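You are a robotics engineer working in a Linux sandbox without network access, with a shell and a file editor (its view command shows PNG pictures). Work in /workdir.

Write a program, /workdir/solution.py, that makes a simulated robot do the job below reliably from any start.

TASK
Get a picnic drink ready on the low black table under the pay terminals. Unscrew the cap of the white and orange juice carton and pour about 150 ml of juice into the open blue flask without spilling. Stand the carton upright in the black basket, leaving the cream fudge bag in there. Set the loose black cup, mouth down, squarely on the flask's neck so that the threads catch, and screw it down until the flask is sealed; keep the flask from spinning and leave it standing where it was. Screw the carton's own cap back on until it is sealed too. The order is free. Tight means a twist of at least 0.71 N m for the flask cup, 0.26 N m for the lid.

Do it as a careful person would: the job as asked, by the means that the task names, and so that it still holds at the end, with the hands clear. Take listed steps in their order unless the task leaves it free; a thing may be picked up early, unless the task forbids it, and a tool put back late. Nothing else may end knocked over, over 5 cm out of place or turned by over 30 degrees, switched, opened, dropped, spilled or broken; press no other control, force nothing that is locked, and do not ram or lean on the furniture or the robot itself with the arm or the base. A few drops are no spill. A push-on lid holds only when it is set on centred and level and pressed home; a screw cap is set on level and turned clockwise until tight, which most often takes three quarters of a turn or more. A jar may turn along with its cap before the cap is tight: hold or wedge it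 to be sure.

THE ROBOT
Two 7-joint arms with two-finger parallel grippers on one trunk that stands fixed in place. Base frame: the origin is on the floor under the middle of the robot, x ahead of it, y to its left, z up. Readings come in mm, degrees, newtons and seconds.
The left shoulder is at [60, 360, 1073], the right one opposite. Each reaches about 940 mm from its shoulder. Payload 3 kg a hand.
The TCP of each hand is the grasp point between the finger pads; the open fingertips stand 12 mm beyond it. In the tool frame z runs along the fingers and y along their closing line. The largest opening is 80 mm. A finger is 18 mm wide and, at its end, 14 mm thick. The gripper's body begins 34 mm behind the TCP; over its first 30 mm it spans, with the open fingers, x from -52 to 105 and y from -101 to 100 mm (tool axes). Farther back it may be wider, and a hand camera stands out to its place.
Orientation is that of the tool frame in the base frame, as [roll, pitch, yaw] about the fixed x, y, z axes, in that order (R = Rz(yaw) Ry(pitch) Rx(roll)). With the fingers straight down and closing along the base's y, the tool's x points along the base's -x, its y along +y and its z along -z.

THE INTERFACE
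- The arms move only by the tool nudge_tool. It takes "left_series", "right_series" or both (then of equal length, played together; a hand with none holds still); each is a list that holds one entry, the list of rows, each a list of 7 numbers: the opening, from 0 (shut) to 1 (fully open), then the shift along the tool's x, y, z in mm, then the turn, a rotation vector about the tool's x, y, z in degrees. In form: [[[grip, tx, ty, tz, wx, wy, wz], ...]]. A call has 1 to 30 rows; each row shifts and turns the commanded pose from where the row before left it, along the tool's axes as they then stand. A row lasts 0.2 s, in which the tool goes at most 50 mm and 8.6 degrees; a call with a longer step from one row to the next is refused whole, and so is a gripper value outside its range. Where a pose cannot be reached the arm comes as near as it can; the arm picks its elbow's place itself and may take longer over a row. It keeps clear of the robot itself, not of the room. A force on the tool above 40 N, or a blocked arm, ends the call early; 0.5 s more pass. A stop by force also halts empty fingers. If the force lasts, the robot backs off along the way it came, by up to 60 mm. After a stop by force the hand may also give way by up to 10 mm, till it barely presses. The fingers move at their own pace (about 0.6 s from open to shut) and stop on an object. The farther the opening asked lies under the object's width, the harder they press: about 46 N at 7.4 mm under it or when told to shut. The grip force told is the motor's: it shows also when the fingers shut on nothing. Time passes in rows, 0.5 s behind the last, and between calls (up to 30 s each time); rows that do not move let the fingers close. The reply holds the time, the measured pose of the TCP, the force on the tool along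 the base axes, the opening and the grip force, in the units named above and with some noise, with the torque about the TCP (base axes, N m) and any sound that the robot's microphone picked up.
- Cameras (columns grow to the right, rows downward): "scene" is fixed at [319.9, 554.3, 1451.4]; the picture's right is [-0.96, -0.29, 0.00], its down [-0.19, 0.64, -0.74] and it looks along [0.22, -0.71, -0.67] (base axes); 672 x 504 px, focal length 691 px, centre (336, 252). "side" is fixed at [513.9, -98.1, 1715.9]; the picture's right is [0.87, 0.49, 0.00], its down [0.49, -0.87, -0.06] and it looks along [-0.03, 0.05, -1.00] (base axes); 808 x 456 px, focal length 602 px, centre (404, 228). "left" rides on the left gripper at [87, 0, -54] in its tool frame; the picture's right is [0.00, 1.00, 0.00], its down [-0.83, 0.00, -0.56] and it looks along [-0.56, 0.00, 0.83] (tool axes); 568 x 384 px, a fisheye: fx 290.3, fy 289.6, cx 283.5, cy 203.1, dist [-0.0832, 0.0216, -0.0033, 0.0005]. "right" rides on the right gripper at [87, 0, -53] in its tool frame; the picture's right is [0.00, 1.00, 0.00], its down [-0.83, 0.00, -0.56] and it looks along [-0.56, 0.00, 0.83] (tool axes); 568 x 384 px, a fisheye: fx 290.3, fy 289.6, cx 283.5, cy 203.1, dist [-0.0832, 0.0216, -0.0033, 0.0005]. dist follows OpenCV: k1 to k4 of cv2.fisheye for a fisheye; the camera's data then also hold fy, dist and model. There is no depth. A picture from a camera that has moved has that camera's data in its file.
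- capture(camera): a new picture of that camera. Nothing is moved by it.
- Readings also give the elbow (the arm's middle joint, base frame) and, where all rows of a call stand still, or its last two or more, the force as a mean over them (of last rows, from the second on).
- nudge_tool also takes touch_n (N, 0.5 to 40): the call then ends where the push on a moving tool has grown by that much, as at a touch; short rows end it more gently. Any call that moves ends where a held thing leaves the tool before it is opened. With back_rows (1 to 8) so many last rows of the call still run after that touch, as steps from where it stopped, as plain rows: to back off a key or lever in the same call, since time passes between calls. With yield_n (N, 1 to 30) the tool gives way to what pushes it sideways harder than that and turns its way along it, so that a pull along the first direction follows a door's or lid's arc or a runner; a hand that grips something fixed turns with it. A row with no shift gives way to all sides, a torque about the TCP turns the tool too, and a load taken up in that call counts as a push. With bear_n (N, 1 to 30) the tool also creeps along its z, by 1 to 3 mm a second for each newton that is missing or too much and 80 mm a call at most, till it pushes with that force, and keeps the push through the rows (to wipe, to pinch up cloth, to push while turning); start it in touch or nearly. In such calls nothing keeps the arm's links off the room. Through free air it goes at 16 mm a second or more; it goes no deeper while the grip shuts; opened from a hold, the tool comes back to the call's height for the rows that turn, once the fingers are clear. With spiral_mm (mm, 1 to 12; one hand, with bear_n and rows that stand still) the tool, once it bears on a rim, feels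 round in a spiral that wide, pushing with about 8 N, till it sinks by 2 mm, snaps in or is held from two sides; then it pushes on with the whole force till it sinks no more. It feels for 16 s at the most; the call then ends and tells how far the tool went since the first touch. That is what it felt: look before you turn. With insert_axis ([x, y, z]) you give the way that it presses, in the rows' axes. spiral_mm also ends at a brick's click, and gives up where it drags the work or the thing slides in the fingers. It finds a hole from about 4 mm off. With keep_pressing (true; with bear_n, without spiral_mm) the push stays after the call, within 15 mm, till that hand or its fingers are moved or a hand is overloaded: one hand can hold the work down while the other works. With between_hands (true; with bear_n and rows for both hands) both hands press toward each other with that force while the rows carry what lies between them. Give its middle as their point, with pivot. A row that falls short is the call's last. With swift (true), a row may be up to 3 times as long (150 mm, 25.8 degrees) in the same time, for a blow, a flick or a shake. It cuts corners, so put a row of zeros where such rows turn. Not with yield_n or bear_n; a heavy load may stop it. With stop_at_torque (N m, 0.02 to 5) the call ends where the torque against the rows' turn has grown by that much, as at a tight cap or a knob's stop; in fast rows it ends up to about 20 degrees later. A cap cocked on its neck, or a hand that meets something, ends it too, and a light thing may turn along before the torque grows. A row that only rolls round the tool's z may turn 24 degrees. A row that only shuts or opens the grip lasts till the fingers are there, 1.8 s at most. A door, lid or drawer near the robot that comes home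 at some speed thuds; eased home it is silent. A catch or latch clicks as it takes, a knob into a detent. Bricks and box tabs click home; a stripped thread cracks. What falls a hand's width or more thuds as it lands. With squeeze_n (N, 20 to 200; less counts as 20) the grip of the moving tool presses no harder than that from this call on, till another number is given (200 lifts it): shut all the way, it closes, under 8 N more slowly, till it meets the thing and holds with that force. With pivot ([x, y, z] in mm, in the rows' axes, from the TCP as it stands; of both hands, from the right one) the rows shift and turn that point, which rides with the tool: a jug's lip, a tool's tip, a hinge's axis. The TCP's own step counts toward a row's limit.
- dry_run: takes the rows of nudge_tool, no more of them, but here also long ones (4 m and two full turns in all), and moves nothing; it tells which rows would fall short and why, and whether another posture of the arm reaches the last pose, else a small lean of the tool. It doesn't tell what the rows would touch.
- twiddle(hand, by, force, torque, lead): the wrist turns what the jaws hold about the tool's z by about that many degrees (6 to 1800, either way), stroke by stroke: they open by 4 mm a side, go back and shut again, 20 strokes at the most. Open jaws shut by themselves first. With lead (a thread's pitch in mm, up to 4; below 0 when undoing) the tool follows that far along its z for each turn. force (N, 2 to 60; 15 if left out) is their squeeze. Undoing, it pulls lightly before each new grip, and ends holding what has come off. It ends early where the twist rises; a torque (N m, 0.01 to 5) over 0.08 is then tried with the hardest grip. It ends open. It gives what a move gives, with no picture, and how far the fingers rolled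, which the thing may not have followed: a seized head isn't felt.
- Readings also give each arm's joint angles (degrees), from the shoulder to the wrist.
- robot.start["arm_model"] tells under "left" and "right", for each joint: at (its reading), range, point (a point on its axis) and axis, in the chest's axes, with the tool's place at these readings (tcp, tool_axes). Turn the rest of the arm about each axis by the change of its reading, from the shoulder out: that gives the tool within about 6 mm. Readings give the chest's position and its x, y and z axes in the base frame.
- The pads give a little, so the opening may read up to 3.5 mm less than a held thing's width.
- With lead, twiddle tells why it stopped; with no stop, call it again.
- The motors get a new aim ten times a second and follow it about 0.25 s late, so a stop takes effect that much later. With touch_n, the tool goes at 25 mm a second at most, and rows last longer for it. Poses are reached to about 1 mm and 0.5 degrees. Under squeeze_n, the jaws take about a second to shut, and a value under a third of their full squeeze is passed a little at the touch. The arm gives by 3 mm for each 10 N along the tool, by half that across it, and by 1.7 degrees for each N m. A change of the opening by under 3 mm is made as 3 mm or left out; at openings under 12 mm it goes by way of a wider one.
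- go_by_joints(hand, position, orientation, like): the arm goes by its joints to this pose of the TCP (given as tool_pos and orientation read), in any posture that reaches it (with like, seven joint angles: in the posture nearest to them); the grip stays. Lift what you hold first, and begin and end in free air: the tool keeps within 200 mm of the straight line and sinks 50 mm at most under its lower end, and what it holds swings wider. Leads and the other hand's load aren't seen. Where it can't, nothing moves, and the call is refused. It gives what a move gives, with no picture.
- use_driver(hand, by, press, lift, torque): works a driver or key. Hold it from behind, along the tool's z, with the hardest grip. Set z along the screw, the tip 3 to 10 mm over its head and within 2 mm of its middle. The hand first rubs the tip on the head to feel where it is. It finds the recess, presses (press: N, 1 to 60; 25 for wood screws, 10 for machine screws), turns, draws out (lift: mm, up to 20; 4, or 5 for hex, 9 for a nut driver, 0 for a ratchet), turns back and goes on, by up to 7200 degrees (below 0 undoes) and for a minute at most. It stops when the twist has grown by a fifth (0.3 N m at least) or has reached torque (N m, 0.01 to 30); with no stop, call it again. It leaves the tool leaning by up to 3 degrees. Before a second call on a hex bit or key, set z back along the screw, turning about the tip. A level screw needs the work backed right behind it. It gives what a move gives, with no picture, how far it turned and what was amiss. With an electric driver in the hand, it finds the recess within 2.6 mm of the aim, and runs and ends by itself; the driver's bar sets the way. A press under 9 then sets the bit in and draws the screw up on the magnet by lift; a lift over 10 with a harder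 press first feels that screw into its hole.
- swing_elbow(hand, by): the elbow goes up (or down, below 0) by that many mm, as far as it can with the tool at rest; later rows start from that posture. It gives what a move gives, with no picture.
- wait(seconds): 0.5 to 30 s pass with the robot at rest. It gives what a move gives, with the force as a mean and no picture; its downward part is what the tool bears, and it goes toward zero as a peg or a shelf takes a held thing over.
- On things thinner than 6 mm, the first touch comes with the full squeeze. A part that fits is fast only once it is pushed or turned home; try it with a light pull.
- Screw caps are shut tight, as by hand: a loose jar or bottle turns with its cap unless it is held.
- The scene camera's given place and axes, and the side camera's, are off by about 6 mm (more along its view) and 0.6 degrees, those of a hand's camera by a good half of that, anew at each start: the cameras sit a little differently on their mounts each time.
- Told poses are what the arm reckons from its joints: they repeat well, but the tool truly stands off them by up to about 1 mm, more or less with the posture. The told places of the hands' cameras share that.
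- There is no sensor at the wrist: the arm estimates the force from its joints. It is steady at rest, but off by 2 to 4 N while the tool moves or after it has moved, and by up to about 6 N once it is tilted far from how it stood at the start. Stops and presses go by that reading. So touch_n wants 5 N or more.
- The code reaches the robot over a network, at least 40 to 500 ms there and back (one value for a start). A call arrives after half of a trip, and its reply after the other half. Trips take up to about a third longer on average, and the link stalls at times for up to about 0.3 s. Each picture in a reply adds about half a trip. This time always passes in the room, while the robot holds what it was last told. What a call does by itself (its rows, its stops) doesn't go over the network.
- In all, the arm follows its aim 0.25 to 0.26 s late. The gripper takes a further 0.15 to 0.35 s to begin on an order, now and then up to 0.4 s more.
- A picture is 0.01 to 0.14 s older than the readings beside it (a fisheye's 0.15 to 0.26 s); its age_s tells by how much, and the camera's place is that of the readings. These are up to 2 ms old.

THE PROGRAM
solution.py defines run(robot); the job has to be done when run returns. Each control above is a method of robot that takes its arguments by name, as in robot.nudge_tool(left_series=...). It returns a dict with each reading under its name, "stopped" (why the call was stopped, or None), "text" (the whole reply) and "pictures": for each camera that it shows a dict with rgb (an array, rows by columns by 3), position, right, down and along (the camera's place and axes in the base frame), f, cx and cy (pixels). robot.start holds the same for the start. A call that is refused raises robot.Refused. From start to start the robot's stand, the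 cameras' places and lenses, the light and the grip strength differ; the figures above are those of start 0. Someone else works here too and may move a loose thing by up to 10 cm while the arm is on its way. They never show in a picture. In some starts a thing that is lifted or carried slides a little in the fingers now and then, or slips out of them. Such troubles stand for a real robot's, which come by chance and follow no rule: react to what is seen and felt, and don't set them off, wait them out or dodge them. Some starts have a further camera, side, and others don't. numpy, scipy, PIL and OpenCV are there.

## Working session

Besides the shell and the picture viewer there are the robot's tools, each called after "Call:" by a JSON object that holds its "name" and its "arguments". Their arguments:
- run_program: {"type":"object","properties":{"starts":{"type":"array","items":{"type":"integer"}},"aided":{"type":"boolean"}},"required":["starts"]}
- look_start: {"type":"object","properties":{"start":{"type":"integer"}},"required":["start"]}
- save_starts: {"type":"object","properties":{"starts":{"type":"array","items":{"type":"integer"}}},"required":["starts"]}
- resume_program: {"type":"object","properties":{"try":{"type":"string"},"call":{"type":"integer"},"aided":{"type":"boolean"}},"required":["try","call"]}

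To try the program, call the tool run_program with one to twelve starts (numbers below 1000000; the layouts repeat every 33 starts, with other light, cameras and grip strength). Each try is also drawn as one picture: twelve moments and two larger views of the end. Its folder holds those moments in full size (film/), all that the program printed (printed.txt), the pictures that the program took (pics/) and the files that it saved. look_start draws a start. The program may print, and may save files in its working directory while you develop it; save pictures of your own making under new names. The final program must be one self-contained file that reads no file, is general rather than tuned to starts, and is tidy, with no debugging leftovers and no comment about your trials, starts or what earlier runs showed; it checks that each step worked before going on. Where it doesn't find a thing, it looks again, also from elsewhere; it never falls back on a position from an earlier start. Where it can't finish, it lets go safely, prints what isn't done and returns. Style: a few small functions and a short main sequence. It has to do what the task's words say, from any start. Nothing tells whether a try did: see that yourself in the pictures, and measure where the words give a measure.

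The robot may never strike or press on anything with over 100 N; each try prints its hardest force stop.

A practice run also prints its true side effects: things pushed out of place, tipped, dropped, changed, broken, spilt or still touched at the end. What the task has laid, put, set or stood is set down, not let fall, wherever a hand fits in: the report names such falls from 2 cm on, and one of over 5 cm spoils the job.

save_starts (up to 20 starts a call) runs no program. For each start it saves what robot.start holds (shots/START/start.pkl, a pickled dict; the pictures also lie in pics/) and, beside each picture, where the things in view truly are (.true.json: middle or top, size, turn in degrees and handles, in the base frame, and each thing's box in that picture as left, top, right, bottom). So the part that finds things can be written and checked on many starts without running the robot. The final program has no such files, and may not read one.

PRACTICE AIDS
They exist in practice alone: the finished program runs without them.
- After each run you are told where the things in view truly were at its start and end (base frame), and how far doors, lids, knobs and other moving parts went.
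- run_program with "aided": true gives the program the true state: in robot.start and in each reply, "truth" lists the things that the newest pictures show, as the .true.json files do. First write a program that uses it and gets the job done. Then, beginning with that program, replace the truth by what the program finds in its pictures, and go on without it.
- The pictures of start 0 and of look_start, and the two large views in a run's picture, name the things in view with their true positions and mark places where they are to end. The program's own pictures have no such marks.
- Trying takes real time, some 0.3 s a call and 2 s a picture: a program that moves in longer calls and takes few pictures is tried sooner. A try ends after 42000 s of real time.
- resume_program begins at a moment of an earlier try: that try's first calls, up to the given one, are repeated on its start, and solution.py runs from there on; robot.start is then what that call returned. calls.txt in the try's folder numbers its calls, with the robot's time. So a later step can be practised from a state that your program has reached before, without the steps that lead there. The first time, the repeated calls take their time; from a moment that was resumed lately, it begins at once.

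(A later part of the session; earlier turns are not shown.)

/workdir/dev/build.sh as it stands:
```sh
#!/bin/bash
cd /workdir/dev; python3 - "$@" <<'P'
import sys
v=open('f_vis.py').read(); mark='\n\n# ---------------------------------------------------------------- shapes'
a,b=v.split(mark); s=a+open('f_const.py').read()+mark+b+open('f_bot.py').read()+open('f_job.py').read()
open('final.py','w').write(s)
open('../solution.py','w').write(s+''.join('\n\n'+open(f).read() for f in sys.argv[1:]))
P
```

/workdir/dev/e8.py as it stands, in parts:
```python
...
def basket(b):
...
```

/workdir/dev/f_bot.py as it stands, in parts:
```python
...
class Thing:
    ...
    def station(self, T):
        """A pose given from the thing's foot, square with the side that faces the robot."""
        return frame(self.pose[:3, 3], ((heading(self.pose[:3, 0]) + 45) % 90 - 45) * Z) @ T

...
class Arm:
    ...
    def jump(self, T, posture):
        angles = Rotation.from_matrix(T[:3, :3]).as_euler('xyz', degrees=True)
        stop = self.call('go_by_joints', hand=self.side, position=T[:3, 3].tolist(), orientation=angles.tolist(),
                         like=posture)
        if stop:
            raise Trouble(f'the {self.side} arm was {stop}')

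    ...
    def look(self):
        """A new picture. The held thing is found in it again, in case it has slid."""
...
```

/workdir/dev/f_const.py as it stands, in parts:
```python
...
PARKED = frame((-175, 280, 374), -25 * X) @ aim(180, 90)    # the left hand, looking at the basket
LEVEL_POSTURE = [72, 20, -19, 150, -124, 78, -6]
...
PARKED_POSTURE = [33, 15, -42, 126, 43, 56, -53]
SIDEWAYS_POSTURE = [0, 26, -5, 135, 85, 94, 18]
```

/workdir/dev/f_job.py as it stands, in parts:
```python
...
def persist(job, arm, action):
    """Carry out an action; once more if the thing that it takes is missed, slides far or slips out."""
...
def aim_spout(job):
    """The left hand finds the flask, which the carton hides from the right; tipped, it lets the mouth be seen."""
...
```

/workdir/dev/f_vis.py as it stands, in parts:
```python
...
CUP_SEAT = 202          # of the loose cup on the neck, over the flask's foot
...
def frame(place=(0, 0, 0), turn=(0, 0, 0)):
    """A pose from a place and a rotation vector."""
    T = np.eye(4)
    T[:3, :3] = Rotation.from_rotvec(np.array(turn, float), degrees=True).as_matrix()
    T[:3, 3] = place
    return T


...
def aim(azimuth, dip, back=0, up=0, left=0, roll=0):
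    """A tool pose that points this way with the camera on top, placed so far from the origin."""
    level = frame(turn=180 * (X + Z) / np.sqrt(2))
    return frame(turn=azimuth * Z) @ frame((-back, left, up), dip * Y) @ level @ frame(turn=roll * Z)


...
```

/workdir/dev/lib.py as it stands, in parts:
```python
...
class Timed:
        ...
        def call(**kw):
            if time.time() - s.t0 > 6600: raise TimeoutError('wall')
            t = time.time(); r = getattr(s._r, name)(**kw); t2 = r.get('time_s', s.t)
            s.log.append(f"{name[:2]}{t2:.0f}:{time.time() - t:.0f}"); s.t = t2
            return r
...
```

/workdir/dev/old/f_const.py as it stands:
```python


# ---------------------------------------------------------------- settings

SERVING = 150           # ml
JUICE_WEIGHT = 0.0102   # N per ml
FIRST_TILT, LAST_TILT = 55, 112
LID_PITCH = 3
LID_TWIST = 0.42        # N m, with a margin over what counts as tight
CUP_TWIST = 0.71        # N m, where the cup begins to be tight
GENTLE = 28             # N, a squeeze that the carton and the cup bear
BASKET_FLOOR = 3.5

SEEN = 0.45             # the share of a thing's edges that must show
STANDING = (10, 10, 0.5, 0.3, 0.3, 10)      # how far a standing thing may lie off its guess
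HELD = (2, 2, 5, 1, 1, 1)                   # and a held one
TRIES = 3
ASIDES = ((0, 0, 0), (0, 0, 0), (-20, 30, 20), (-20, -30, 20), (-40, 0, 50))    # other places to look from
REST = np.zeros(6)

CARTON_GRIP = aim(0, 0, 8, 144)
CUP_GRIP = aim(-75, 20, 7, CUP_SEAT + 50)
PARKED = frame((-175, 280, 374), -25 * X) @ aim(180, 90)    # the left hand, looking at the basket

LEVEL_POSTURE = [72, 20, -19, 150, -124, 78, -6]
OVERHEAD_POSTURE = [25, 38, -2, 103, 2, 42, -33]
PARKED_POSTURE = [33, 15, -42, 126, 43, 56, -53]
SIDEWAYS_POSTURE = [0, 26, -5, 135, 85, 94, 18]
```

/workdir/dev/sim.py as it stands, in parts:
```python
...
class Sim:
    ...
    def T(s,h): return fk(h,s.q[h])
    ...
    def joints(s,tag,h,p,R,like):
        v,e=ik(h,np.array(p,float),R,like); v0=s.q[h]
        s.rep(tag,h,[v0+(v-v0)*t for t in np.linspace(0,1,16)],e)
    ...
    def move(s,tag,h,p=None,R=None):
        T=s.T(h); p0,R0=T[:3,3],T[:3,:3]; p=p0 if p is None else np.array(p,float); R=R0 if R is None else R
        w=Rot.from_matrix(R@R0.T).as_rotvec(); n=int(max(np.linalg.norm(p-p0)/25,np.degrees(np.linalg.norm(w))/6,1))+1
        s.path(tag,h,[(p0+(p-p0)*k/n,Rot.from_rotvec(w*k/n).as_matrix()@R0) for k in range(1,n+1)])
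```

```bash
cd /workdir/dev; sed -n 1,200p sim.py | cut -c1-220 | head -70; cat > s12.py <<'P'
from sim import *
from f_vis import frame, aim, X, Y, Z, CUP_SEAT
exec(open('f_const.py').read())
def st(p,yaw,T): T=frame(p,yaw*Z)@T; return T[:3,3],T[:3,:3]
def tilted(tilt,short=9,back=0):
    over = np.interp(tilt, (0, 30, 50, 55, 65, 90, 120), (135, 105, 62, 56, 54, 40.5, 30)); aside = short + np.interp(tilt, (0, 65), (136, 0))
    return aim(-10,0,back,253+over,aside,tilt)@frame((-89,0,-9))
for off in(0,100):
  for az,dip in((-75,56),(-60,60)):
    print('layout',off,az,dip); s=Sim(off); C=(570,80+off,556); B=(693,6+off,556); F=(619,-195+off,556)
    s.quiet=True
    s.move('sv','left',*st((420,280,1000),0,aim(180,90))); s.move('sv','right',*st((400,-220,1000),0,aim(180,90)))
    s.joints('level','right',*st((470,-80,900),0,aim(0,0)),LEVEL_POSTURE)
    s.joints('park','left',*st(B,-14,PARKED),PARKED_POSTURE)
    s.move('end','right',*st(F,0,tilted(0,14,60))); s.quiet=False
    s.move('back','right',*st(F,0,tilted(0,14,150))); s.move('aside','right',*st(F,0,tilted(0,-260,150)))
    s.joints('far','left',*st(F,0,aim(az,dip,150,253+150)@frame((-87,0,54))),SIDEWAYS_POSTURE)
    for h in(110,60): s.move('peer','left',*st(F,0,aim(az,dip,0,253+h)@frame((-87,0,54))))
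    s.move('far','left',*st(F,0,aim(az,dip,150,253+150)@frame((-87,0,54))))
    s.joints('park','left',*st(B,-14,PARKED),PARKED_POSTURE)
P
python3 s12.py 2>&1 | cut -c1-200
```

```text
import sys; sys.path.insert(0,'/workdir/dev')
from kin import *
np.set_printoptions(precision=0,suppress=True,linewidth=170)
UP=np.array([0,0,1.])
def rot(axis,deg): return Rot.from_rotvec(np.radians(deg)*np.asarray(axis,float)).as_matrix()
class Sim:
    def __init__(s,off,ql=(18,-8,5,122,1,65,23),qr=(16,-21,7,145,3,55,21),quiet=False):
        s.off=off; s.q={'left':np.array(ql,float),'right':np.array(qr,float)}; s.quiet=quiet; s.log=[]
    def T(s,h): return fk(h,s.q[h])
    def rep(s,tag,h,qs,e=0):
        c=min(clear(h,v,s.off) for v in qs); m=min(margin(v) for v in qs)
        o='right' if h=='left' else 'left'
        bt=min(between(*((v,s.q[o]) if h=='left' else (s.q[o],v))) for v in qs)
        s.q[h]=qs[-1]; s.log.append((tag,c,m,bt,e))
        if not s.quiet: print(f'{tag:14s}{h[0]} {qs[-1]} m{m:.0f} {c} arms{bt}'+(f' ERR{e:.0f}' if e>1 else ''))
    def joints(s,tag,h,p,R,like):
        v,e=ik(h,np.array(p,float),R,like); v0=s.q[h]
        s.rep(tag,h,[v0+(v-v0)*t for t in np.linspace(0,1,16)],e)
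    def path(s,tag,h,P):
        v=s.q[h]; qs=[]; E=0
        for p,R in P:
            v,e=ik(h,p,R,v); qs.append(v); E=max(E,e)
        s.rep(tag,h,qs,E)
    def move(s,tag,h,p=None,R=None):
        T=s.T(h); p0,R0=T[:3,3],T[:3,:3]; p=p0 if p is None else np.array(p,float); R=R0 if R is None else R
        w=Rot.from_matrix(R@R0.T).as_rotvec(); n=int(max(np.linalg.norm(p-p0)/25,np.degrees(np.linalg.norm(w))/6,1))+1
        s.path(tag,h,[(p0+(p-p0)*k/n,Rot.from_rotvec(w*k/n).as_matrix()@R0) for k in range(1,n+1)])
layout 0 -75 56
back          r [  72.   34.  -14.  132. -107.   78.  -12.] m42 (72, 'robot') arms194
aside         r [  67.   26.  -27.  166. -129.   87.   14.] m8 (65, 'robot') arms202
far           l [ 33.  26.   4. 119.  71.  20.  76.] m43 (120, 'termL') arms178
peer          l [44. 47. -0. 92. 59. 20. 97.] m22 (40, 'termL') arms87
peer          l [42. 53.  3. 89. 61. 17. 92.] m24 (56, 'termL') arms85
far           l [ 31.  26.   6. 119.  70.  19.  76.] m30 (72, 'termL') arms95
park          l [ 37.  17. -40. 123.  41.  60. -43.] m43 (120, 'termL') arms178
layout 0 -60 60
back          r [  72.   34.  -14.  132. -107.   78.  -12.] m42 (72, 'robot') arms194
aside         r [  67.   26.  -27.  166. -129.   87.   14.] m8 (65, 'robot') arms202
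far           l [ 35.  23.  11. 127.  68.   4.  97.] m22 (124, 'termL') arms131
peer          l [ 55.  46.  -9.  96.  55.  14. 119.] m0 (41, 'termL') arms62
peer          l [ 52.  52.  -5.  93.  58.  11. 115.] m2 (61, 'termL') arms60
far           l [ 41.  23.   4. 126.  72.   6.  94.] m8 (74, 'termL') arms66
park          l [ 37.  17. -40. 123.  41.  60. -43.] m25 (124, 'termL') arms131
layout 100 -75 56
back          r [  73.   41.  -10.  116. -101.   78.  -21.] m55 (72, 'robot') arms185
aside         r [  71.   25.  -19.  157. -116.   83.    5.] m17 (65, 'robot') arms191
far           l [ 27.  20.   0. 128.  74.  26.  65.] m46 (120, 'termL') arms178
peer          l [ 36.  39.   2. 106.  68.  20.  80.] m39 (40, 'termL') arms87
peer          l [ 34.  45.   5. 102.  73.  18.  74.] m42 (61, 'termL') arms86
far           l [ 25.  20.   2. 128.  73.  25.  65.] m46 (72, 'termL') arms95
park          l [ 29.  20. -44. 119.  40.  66. -52.] m46 (120, 'termL') arms178
layout 100 -60 60
back          r [  73.   41.  -10.  116. -101.   78.  -21.] m55 (72, 'robot') arms185
aside         r [  71.   25.  -19.  157. -116.   83.    5.] m17 (65, 'robot') arms191
far           l [ 28.  16.   8. 135.  82.  10.  76.] m39 (124, 'termL') arms131
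peer          l [ 40.  37.   2. 110.  62.  10. 101.] m18 (41, 'termL') arms62
peer          l [ 36.  44.   7. 106.  68.   6.  93.] m20 (56, 'termL') arms60
far           l [ 23.  17.  14. 135.  80.   8.  77.] m29 (74, 'termL') arms66
park          l [ 29.  20. -44. 119.  40.  66. -52.] m39 (124, 'termL') arms131
```

```bash
cd /workdir/dev; cat > x_look.py <<'P'
# ---- experiment: look into the flask
def _peer(job, heights):
    left, right, flask = job.left, job.right, job.flask
    eye = frame((-87, 0, 54))
    right.move(tilted(job, 0, 14, 125), tilted(job, 0, -230, 125))
    far = flask.station(aim(-90, 56, 130, 253 + 150) @ eye)
    left.jump(far, SIDEWAYS_POSTURE)
    v = left.look(); eye = frame(-(inv(left.pose) @ v.pose)[:3, 3])
    for h in heights:
        left.move(flask.station(aim(-90, 56, 0, 253 + h) @ eye)); left.look()
    left.move(far); left.jump(job.basket.station(PARKED), PARKED_POSTURE)
    right.move(tilted(job, 0, 14, 125), tilted(job, 0, 14, 60))
def _test(job):
    right = job.right
    persist(job, right, lift_carton)
    right.move(tilted(job, 0, 14, 60))
    _peer(job, (60,))
    aim_spout(job)
    right.move(*(tilted(job, t) for t in np.r_[np.arange(59, 88, 4), np.linspace(88, 93, 20)]))
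    right.call('wait', seconds=4)
    right.move(*(tilted(job, t, 6) for t in np.linspace(93, 0, 25)[1:]))
    _peer(job, (100, 60, 30))
STEPS = STEPS[:2] + ((_test, 'test'),)
P
./build.sh x_log.py x_look.py
```

```text
(no output)
```

Call:
{"name": "run_program", "arguments": {"starts": [102], "aided": true}}

```text
start 102: the program ran to its end; ended at 159 s after 69 calls; force stops 0; side effects: none; picture: runs/017_start102/film.png
truly, at the start (base frame, mm): juice carton middle [570.0, 80.0, 672.0], turned 180.0 degrees; vacuum flask middle [619.0, -195.0, 682.0], turned 180.0 degrees; black plastic basket top [693.0, 6.0, 558.0], turned -101.0 degrees; left terminal finish key middle [616.0, -261.0, 1010.0], slid to -0.0 (shut 0.0, open 3.0); left terminal remove key middle [625.0, -233.0, 1010.0], slid to -0.0 (shut 0.0, open 3.0); left terminal cancel key middle [634.0, -206.0, 1010.0], slid to -0.0 (shut 0.0, open 3.0); right terminal cancel key middle [531.0, -519.0, 1010.0], slid to -0.0 (shut 0.0, open 3.0); right terminal remove key middle [521.0, -547.0, 1010.0], slid to -0.0 (shut 0.0, open 3.0); lid middle [570.0, 80.0, 787.0], turned 180.0 degrees; right terminal finish key middle [512.0, -574.0, 1010.0], slid to -0.0 (shut 0.0, open 3.0)
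truly, at the end (base frame, mm): juice carton middle [572.0, 78.0, 672.0], turned 180.0 degrees; vacuum flask middle [619.0, -195.0, 682.0], turned 180.0 degrees; black plastic basket top [693.0, 6.0, 558.0], turned -101.0 degrees; lid middle [572.0, 78.0, 790.0], turned -2.0 degrees; laminated offer sheet middle [612.0, -45.0, 555.0], turned -101.0 degrees; black plastic basket middle [693.0, 6.0, 598.0], turned -105.0 degrees; flask cup middle [517.0, -150.0, 589.0], turned 180.0 degrees; fudge bag middle [681.0, -71.0, 604.0], turned -99.0 degrees; left terminal cancel key middle [634.0, -206.0, 1010.0], slid to -0.0 (shut 0.0, open 3.0); left terminal remove key middle [625.0, -233.0, 1010.0], slid to -0.0 (shut 0.0, open 3.0); crumpled carrier bag middle [587.0, 75.0, 346.0], its own corners [[485.0, 152.0, 269.0], [452.0, 36.0, 272.0], [743.0, -9.0, 352.0], [748.0, 95.0, 364.0]], 61% lying open; left terminal finish key middle [616.0, -261.0, 1010.0], slid to -0.0 (shut 0.0, open 3.0)
truly, parts that move: left terminal finish key slides from 0 (shut) to 3 (open) mm: -0 at the start, -0 to -0 on the way, -0 at the end; left terminal remove key slides from 0 (shut) to 3 (open) mm: -0 at the start, -0 to -0 on the way, -0 at the end; left terminal cancel key slides from 0 (shut) to 3 (open) mm: -0 at the start, -0 to -0 on the way, -0 at the end; right terminal cancel key slides from 0 (shut) to 3 (open) mm: -0 at the start, -0 to -0 on the way, -0 at the end; right terminal remove key slides from 0 (shut) to 3 (open) mm: -0 at the start, -0 to -0 on the way, -0 at the end; right terminal finish key slides from 0 (shut) to 3 (open) mm: -0 at the start, -0 to -0 on the way, -0 at the end
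Stopped: the flask's mouth is not to be seen. Not done: test
```

```bash
cd /workdir/dev; grep -E "locate (flask|mouth)|capture" ../runs/017_start102/log.txt | tail -22 | cut -c1-150; python3 - <<'P'
import cv2,glob,numpy as np
f=sorted(glob.glob('../runs/017_start102/c0[2-4]*_left.png'))[1:5]; print(f)
ims=[cv2.imread(x) for x in f]; cv2.imwrite('peer017.png',np.vstack([np.hstack(ims[:2]),np.hstack(ims[2:])]))
P
```

```text
#38 t=97.6 w=301 l capture {'camera': 'left'} -> [679.0, 295.8, 929.3] tilt 90.0 gw 26.0 gf 53.3 F [0.1, 0.9, -1.2] Mz -0.09 0.09 
   locate flask_shape 1 support 0.49 foot [617.1, -197.8, 555.4] yaw 0.28 z [0.0, -0.0, 100.0] moved 2.3
   locate flask_shape 9 support 0.73 foot [621.4, -239.1, 555.4] yaw 0.09 z [0.0, -0.0, 100.0] moved 43.54
#40 t=101.3 w=313 r capture {'camera': 'right'} -> [564.9, -105.0, 814.3] tilt 49.8 gw 64.8 gf 24.4 F [-1.9, -1.7, -5.0] Mz -0.11 0.16 
   locate mouth_shape 1 support 0.11 foot [626.4, -245.8, 555.4] yaw 0.07 z [0.0, 0.0, 100.0] moved 8.3
   locate mouth_shape 9 support 0.79 foot [621.2, -195.7, 555.4] yaw -0.14 z [0.0, 0.0, 100.0] moved 43.44
#43 t=106.7 w=328 l capture {'camera': 'left'} -> [666.6, 330.1, 948.9] tilt 90.0 gw 26.0 gf 53.3 F [-0.1, -1.4, 0.2] Mz 0.01 0.09 
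   locate flask_shape 1 support 0.62 foot [621.7, -237.9, 555.4] yaw -0.1 z [-0.0, -0.0, 100.0] moved 1.27
   locate flask_shape 9 support 0.62 foot [621.7, -237.9, 555.4] yaw -0.1 z [-0.0, -0.0, 100.0] moved 1.27
#45 t=110.4 w=340 r capture {'camera': 'right'} -> [564.4, -103.8, 813.6] tilt 50.0 gw 64.8 gf 23.9 F [-2.6, 0.3, -6.1] Mz 0.13 -0.09 
   locate mouth_shape 1 support 0.12 foot [624.3, -246.0, 555.4] yaw 0.18 z [0.0, 0.0, 100.0] moved 8.49
   locate mouth_shape 9 support 0.95 foot [620.9, -196.0, 555.4] yaw -0.14 z [0.0, 0.0, 100.0] moved 41.94
#48 t=115.8 w=357 l capture {'camera': 'left'} -> [652.4, 271.2, 950.1] tilt 90.0 gw 26.0 gf 54.3 F [-0.1, 0.6, -0.4] Mz -0.1 0.13 
   locate flask_shape 1 support 0.0 foot [629.3, -235.0, 555.4] yaw -0.01 z [-0.0, -0.0, 100.0] moved 8.18
   locate flask_shape 9 support 0.24 foot [583.7, -121.0, 555.4] yaw -0.04 z [0.0, 0.0, 100.0] moved 122.87
#50 t=117.7 w=363 l capture {'camera': 'left'} -> [639.5, 306.1, 978.7] tilt 90.0 gw 26.0 gf 54.0 F [0.1, 1.0, -0.8] Mz -0.1 0.14 
   locate flask_shape 1 support 0.0 foot [609.6, -249.9, 555.4] yaw 0.0 z [0.0, 0.0, 100.0] moved 16.97
   locate flask_shape 9 support 0.2 foot [583.5, -122.2, 555.4] yaw -0.02 z [0.0, -0.0, 100.0] moved 121.79
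#59 t=146.3 w=447 l capture {'camera': 'left'} -> [571.3, 78.4, 878.4] tilt 90.3 gw 26.0 gf 54.0 F [-0.7, 0.2, -0.9] Mz 0.05 0.04 
#61 t=148.5 w=453 l capture {'camera': 'left'} -> [570.5, 78.6, 836.3] tilt 89.9 gw 26.0 gf 54.6 F [0.6, 0.8, -0.3] Mz 0.01 -0.01 
#63 t=150.5 w=458 l capture {'camera': 'left'} -> [571.7, 78.4, 807.6] tilt 90.0 gw 26.0 gf 54.2 F [0.7, 0.5, 0.1] Mz 0.12 0.02 
#65 t=152.0 w=462 l capture {'camera': 'left'} -> [571.0, 78.5, 802.8] tilt 90.0 gw 26.0 gf 53.8 F [-0.4, 0.5, -0.2] Mz 0.23 0.01 
['../runs/017_start102/c031_left.png', '../runs/017_start102/c033_left.png', '../runs/017_start102/c038_left.png', '../runs/017_start102/c043_left.png']
```

View /workdir/dev/peer017.png

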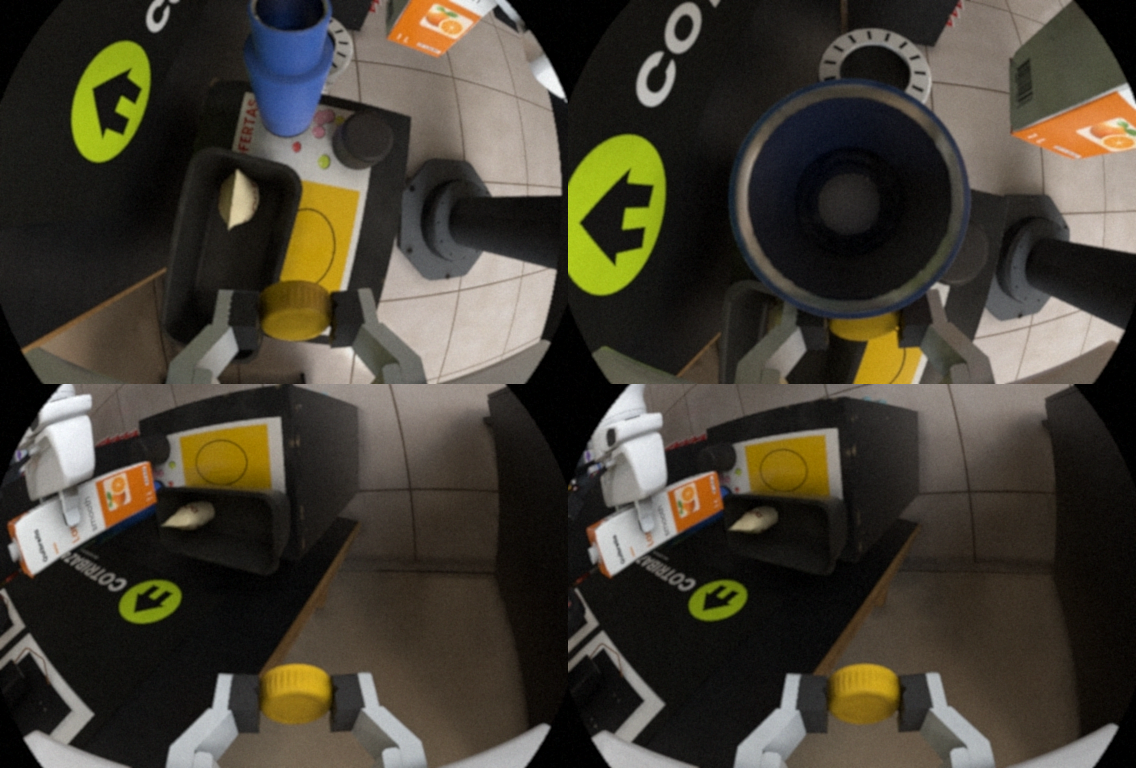

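```bash
cd /workdir/dev; ls; cat build.sh; cat f_const.py f_bot.py
```

```text
build.sh
bundle.pkl
bundle.py
c1.py
cal.py
data.py
draw.py
draw2.py
ds.py
e1.py
e2.py
e3.py
e4.py
e5.py
e6.py
e7.py
e8.py
e9.py
e9_solution.py
end015.png
ev.py
ev2.py
f_bot.py
f_const.py
f_job.py
f_vis.py
final.py
g1.py
g2.py
g3.py
geo.py
j1.py
k1.py
kin.py
lg.sh
lib.py
m1.png
m2.png
m3.png
m4.png
m5.py
mk.sh
mm.py
mock.py
mont.py
o1.txt
o2.txt
old
onset.png
peer017.png
pm.py
pour015.png
pour015b.png
pourfit.py
poursim.py
pp.py
pq.py
pr.py
r12.py
s1.py
s10.py
s11.py
s12.py
s2.py
s3.py
s4.py
s5.py
s6.py
s7.py
s8.py
s9.py
shapes.py
sim.py
summ.py
t1.py
t2.py
t3.py
t4.py
t5.py
t6.py
tune.py
v1.py
v2.py
v3.py
v4.py
v5.py
v6.py
v7.py
v8.py
vis.py
w1.py
w2.py
w3.py
w4.py
w5.py
w6.py
w7.py
x_cal.py
x_dry.py
x_log.py
x_look.py
x_weigh.py
#!/bin/bash
cd /workdir/dev; python3 - "$@" <<'P'
import sys
v=open('f_vis.py').read(); mark='\n\n# ---------------------------------------------------------------- shapes'
a,b=v.split(mark); s=a+open('f_const.py').read()+mark+b+open('f_bot.py').read()+open('f_job.py').read()
open('final.py','w').write(s)
open('../solution.py','w').write(s+''.join('\n\n'+open(f).read() for f in sys.argv[1:]))
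P


# ---------------------------------------------------------------- settings

SERVING = 150           # ml
JUICE_WEIGHT = 0.0102   # N per ml
GAUGE_SCALE = 0.965     # ml of juice for each ml of the gauge's model
FIRST_TILT, LAST_TILT = 55, 112
LID_PITCH = 3
LID_TWIST = 0.42        # N m, with a margin over what counts as tight
CUP_TWIST = 0.71        # N m, where the cup begins to be tight
GENTLE = 28             # N, a squeeze that the carton and the cup bear
BASKET_FLOOR = 3.5

SEEN, PLAIN = 0.45, 0.62    # the share of a thing's edges that must show, and that leaves no doubt
STANDING = (10, 10, 0.5, 0.3, 0.3, 10)      # how far a standing thing may lie off its guess
HELD = (2, 2, 5, 1, 1, 1)                   # and a held one
TRIES = 3
ASIDES = ((0, 0, 0), (0, 0, 0), (-20, 30, 20), (-20, -30, 20), (-40, 0, 50))    # other places to look from
REST = np.zeros(6)

CARTON_GRIP = aim(0, 0, 8, 144)
CUP_GRIP = aim(-75, 20, 7, CUP_SEAT + 50)
PARKED = frame((-175, 280, 374), -25 * X) @ aim(180, 90)    # the left hand, looking at the basket

LEVEL_POSTURE = [72, 20, -19, 150, -124, 78, -6]
OVERHEAD_POSTURE = [25, 38, -2, 103, 2, 42, -33]
PARKED_POSTURE = [33, 15, -42, 126, 43, 56, -53]
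SIDEWAYS_POSTURE = [0, 26, -5, 135, 85, 94, 18]


# ---------------------------------------------------------------- things

class Thing:
    """Something upright: how it looks, how big it is and where it last stood."""

    def __init__(self, name, shape, height, width=None, body=None, turns=(), spread=STANDING):
        self.name, self.shape, self.height, self.width = name, shape, height, width
        self.body, self.turns, self.spread, self.pose = body, turns, spread, None

    def stand(self, T):
        """Take on a pose, set upright under the top. A round thing has no turn."""
        turn = heading(T[:3, 0]) if self.turns else 0
        self.pose = frame(carry(T, self.height * Z) - self.height * Z, turn * Z)

    def station(self, T):
        """A pose given from the thing's foot, square with the side that faces the robot."""
        return frame(self.pose[:3, 3], ((heading(self.pose[:3, 0]) + 45) % 90 - 45) * Z) @ T

    def spot(self, view, shape, limit=200):
        """Find the thing where it was, or where someone has moved it: how far it is off, if within the limit."""
        near = locate([view], shape, [self.pose], (12, 12, 0), 3, self.spread)
        wide = locate([view], shape, around(self.pose, (80, 80, 0), 80, (0, *self.turns)), (40, 40, 0), 4, self.spread)
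        support, T = near if near[0] > wide[0] - 0.12 else wide
        off = norm(carry(T, self.height * Z) - carry(self.pose, self.height * Z))
        if support < SEEN or off > limit:
            return np.inf
        self.stand(T)
        return off


class Gauge:
    """How much juice has run out, judged from the weight that the hand loses.

    Weights compare only while the arm rests, so a model fills the gaps: the juice above the lip
    runs out at a rate that goes with its square. Many fillings and rates are tried side by side."""

    def __init__(self, time, tilt):
        self.filling, self.ease = grid(np.arange(100, 900, 2), np.geomspace(0.8e-3, 2e-3, 11)).T
        self.misfit = 20 * np.log(self.ease / 1.27e-3) ** 2
        self.left, self.time, self.tilt, self.weights = self.filling, time, tilt, []

    @staticmethod
    def kept(tilt):
        """The millilitres that stay below the lip at this tilt."""
        return 14.2 * np.clip(22 + np.linspace(14, 229, 100) / np.tan(np.radians(tilt)), 0, 66).mean()

    def left_at(self, time):
        above = np.maximum(self.left - self.kept(self.tilt), 0)
        return self.left - above + above / (1 + self.ease * above * (time - self.time))

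    def tip(self, time, tilt):
        self.left, self.time, self.tilt, self.weights = self.left_at(time), time, tilt, []

    def weigh(self, time, force):
        self.weights.append((force / JUICE_WEIGHT, self.left_at(time)))
        if len(self.weights) > 1:
            (read_before, left_before), (read, left) = self.weights[-2:]
            scatter = 1.4 + 0.05 * (left_before - left)
            miss = (read - read_before - (left_before - left)) / scatter
            self.misfit += 2.5 * np.log1p(miss ** 2 / 4) + np.log(scatter)

    def poured(self, time):
        odds = np.exp(self.misfit.min() - self.misfit)
        return GAUGE_SCALE * np.average(self.filling - self.left_at(time), weights=odds)

    def safe_tilt(self, time):
        """The steepest tilt at which the fullest likely carton pours gently, and more so toward the end."""
        fullest = self.left_at(time)[self.misfit < self.misfit.min() + 2].max()
        stays = fullest - min(120, SERVING + 65 - self.poured(time))
        return next((t for t in np.arange(FIRST_TILT, LAST_TILT, 0.1) if self.kept(t) < stays), LAST_TILT)


# ---------------------------------------------------------------- arms

class Trouble(Exception):
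    """A step cannot be finished."""


class Slipped(Trouble):
    """A thing is not between the fingers where it should be."""


class Arm:
    """An arm with its camera and what it holds. Both arms share the newest readings."""

    def __init__(self, robot, side, readings):
        self.robot, self.side, self.readings = robot, side, readings
        self.opening, self.load, self.grasp = 80, None, None
        support, mend = calibrate(readings['pictures'][side], self.pose, self['grip_width'])
        self.mend = mend if support > SEEN else np.eye(4)

    def __getitem__(self, name):
        return np.array(self.readings[f'{self.side}_{name}'])

    @property
    def pose(self):
        return frame(self['tool_pos'], Rotation.from_euler('xyz', self['orientation'], degrees=True).as_rotvec(True))

    @property
    def time(self):
        return self.readings['time_s']

    @property
    def tilt(self):
        """How far the hand leans from having its camera on top."""
        return np.degrees(np.arccos(np.clip(self.pose[2, 0], -1, 1)))

    @property
    def top(self):
        """The top of the held thing, in the tool's frame."""
        return carry(self.grasp, self.load.height * Z)

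    def call(self, control, **arguments):
        """Work a control and keep its readings: why it was stopped, if it was."""
        reply = getattr(self.robot, control)(**arguments)
        self.readings.update(reply)
        stop = reply.get('stopped') or ''
        if self.load and ('left the tool' in stop or self['grip_width'] < self.load.width - 8):
            name, self.load = self.load.name, None
            raise Slipped(f'the {name} slipped out of the fingers')
        return stop

    def play(self, rows, **options):
        """Play rows of shifts and turns. Only the options may end them early."""
        rows = [[float(value) for value in (self.opening / 80, *row)] for row in rows]
        for first in range(0, len(rows), 30):
            stop = self.call('nudge_tool', **{f'{self.side}_series': [rows[first:first + 30]]}, **options)
            if stop and not options:
                raise Trouble(f'the {self.side} hand was {stop}')
            if stop:
                return

    def rows(self, poses, pace=35):
        """Rows that lead through these poses in straight lines."""
        way = [self.pose]
        for goal in poses:
            start, step = way[-1], unframe(inv(way[-1]) @ goal)
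            count = int(max(norm(step[:3]) / pace, norm(step[3:]) / 7)) + 1
            way += [start @ frame(*np.split(step * k / count, 2)) for k in range(1, count + 1)]
        return [unframe(inv(a) @ b) for a, b in zip(way, way[1:])]

    def move(self, *poses, pace=35):
        self.play(self.rows(poses, pace) + [REST])

    def reach(self, *poses, pace=15):
        """Move, and make sure that the last pose is reached."""
        for way in (poses, poses[-1:]):
            self.move(*way, pace=pace)
            miss = unframe(inv(self.pose) @ poses[-1])
            if norm(miss[:3]) < 2.5 and norm(miss[3:]) < 2.5:
                return
        raise Trouble(f'the {self.side} hand cannot reach its place')

    def jump(self, T, posture):
        angles = Rotation.from_matrix(T[:3, :3]).as_euler('xyz', degrees=True)
        stop = self.call('go_by_joints', hand=self.side, position=T[:3, 3].tolist(), orientation=angles.tolist(),
                         like=posture)
        if stop:
            raise Trouble(f'the {self.side} arm was {stop}')

    def back_off(self, length):
        self.move(self.pose @ frame(-length * Z), pace=20)

    def grip(self, opening, **options):
        self.opening = opening
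        self.play([REST], **options)

    def hold(self, thing, squeeze=200):
        self.grip(0, squeeze_n=squeeze)
        if abs(self['grip_width'] - thing.width) > 5:
            raise Slipped(f'the fingers did not close on the {thing.name}')
        self.load, self.grasp = thing, inv(self.pose) @ thing.pose
        self.grasp[1, 3] -= self.top[1]

    def release(self):
        if self.load:
            self.load.stand(self.pose @ self.grasp)
        self.load = None
        self.grip(80)

    def lift(self, height):
        self.move(frame(height * Z) @ self.pose, pace=20)
        if self.slide() > 12:
            raise Slipped(f'the {self.load.name} slid in the fingers')

    def bring(self, T):
        """The tool pose, turned like T, that has the held thing's top at T."""
        return T @ frame(-self.top)

    def lower(self, T):
        """Sink to this pose and a little further, until a touch: how high over it the hand rests."""
        self.play(self.rows([frame(-7 * Z) @ T], pace=1.8), touch_n=6)
        return self.pose[2, 3] - T[2, 3]

    def look(self):
        """A new picture. The held thing is found in it again, in case it has slid."""
        self.call('capture', camera=self.side)
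        view = View(self.readings['pictures'][self.side], self.mend)
        if self.load:
            held = self.pose @ self.grasp
            support, T = fit([view], self.load.shape, held, HELD)
            if support < PLAIN:
                slides = [held @ frame(up * Z) for up in range(-50, 31, 10)]
                support, T = locate([view], self.load.shape, slides, (2, 2, 4), 2, HELD)
            if support > SEEN:
                self.grasp = frame(carry(inv(self.pose) @ T, self.load.height * Z) - self.top) @ self.grasp
        return view

    def slide(self):
        """Look how far the held thing has slid since the last picture."""
        before = self.top
        self.look()
        return norm(self.top - before)

    def mask(self, view):
        """Leave the held thing out of a picture."""
        if self.load:
            view.hide(carry(self.pose @ self.grasp, self.load.body))
        return view
```

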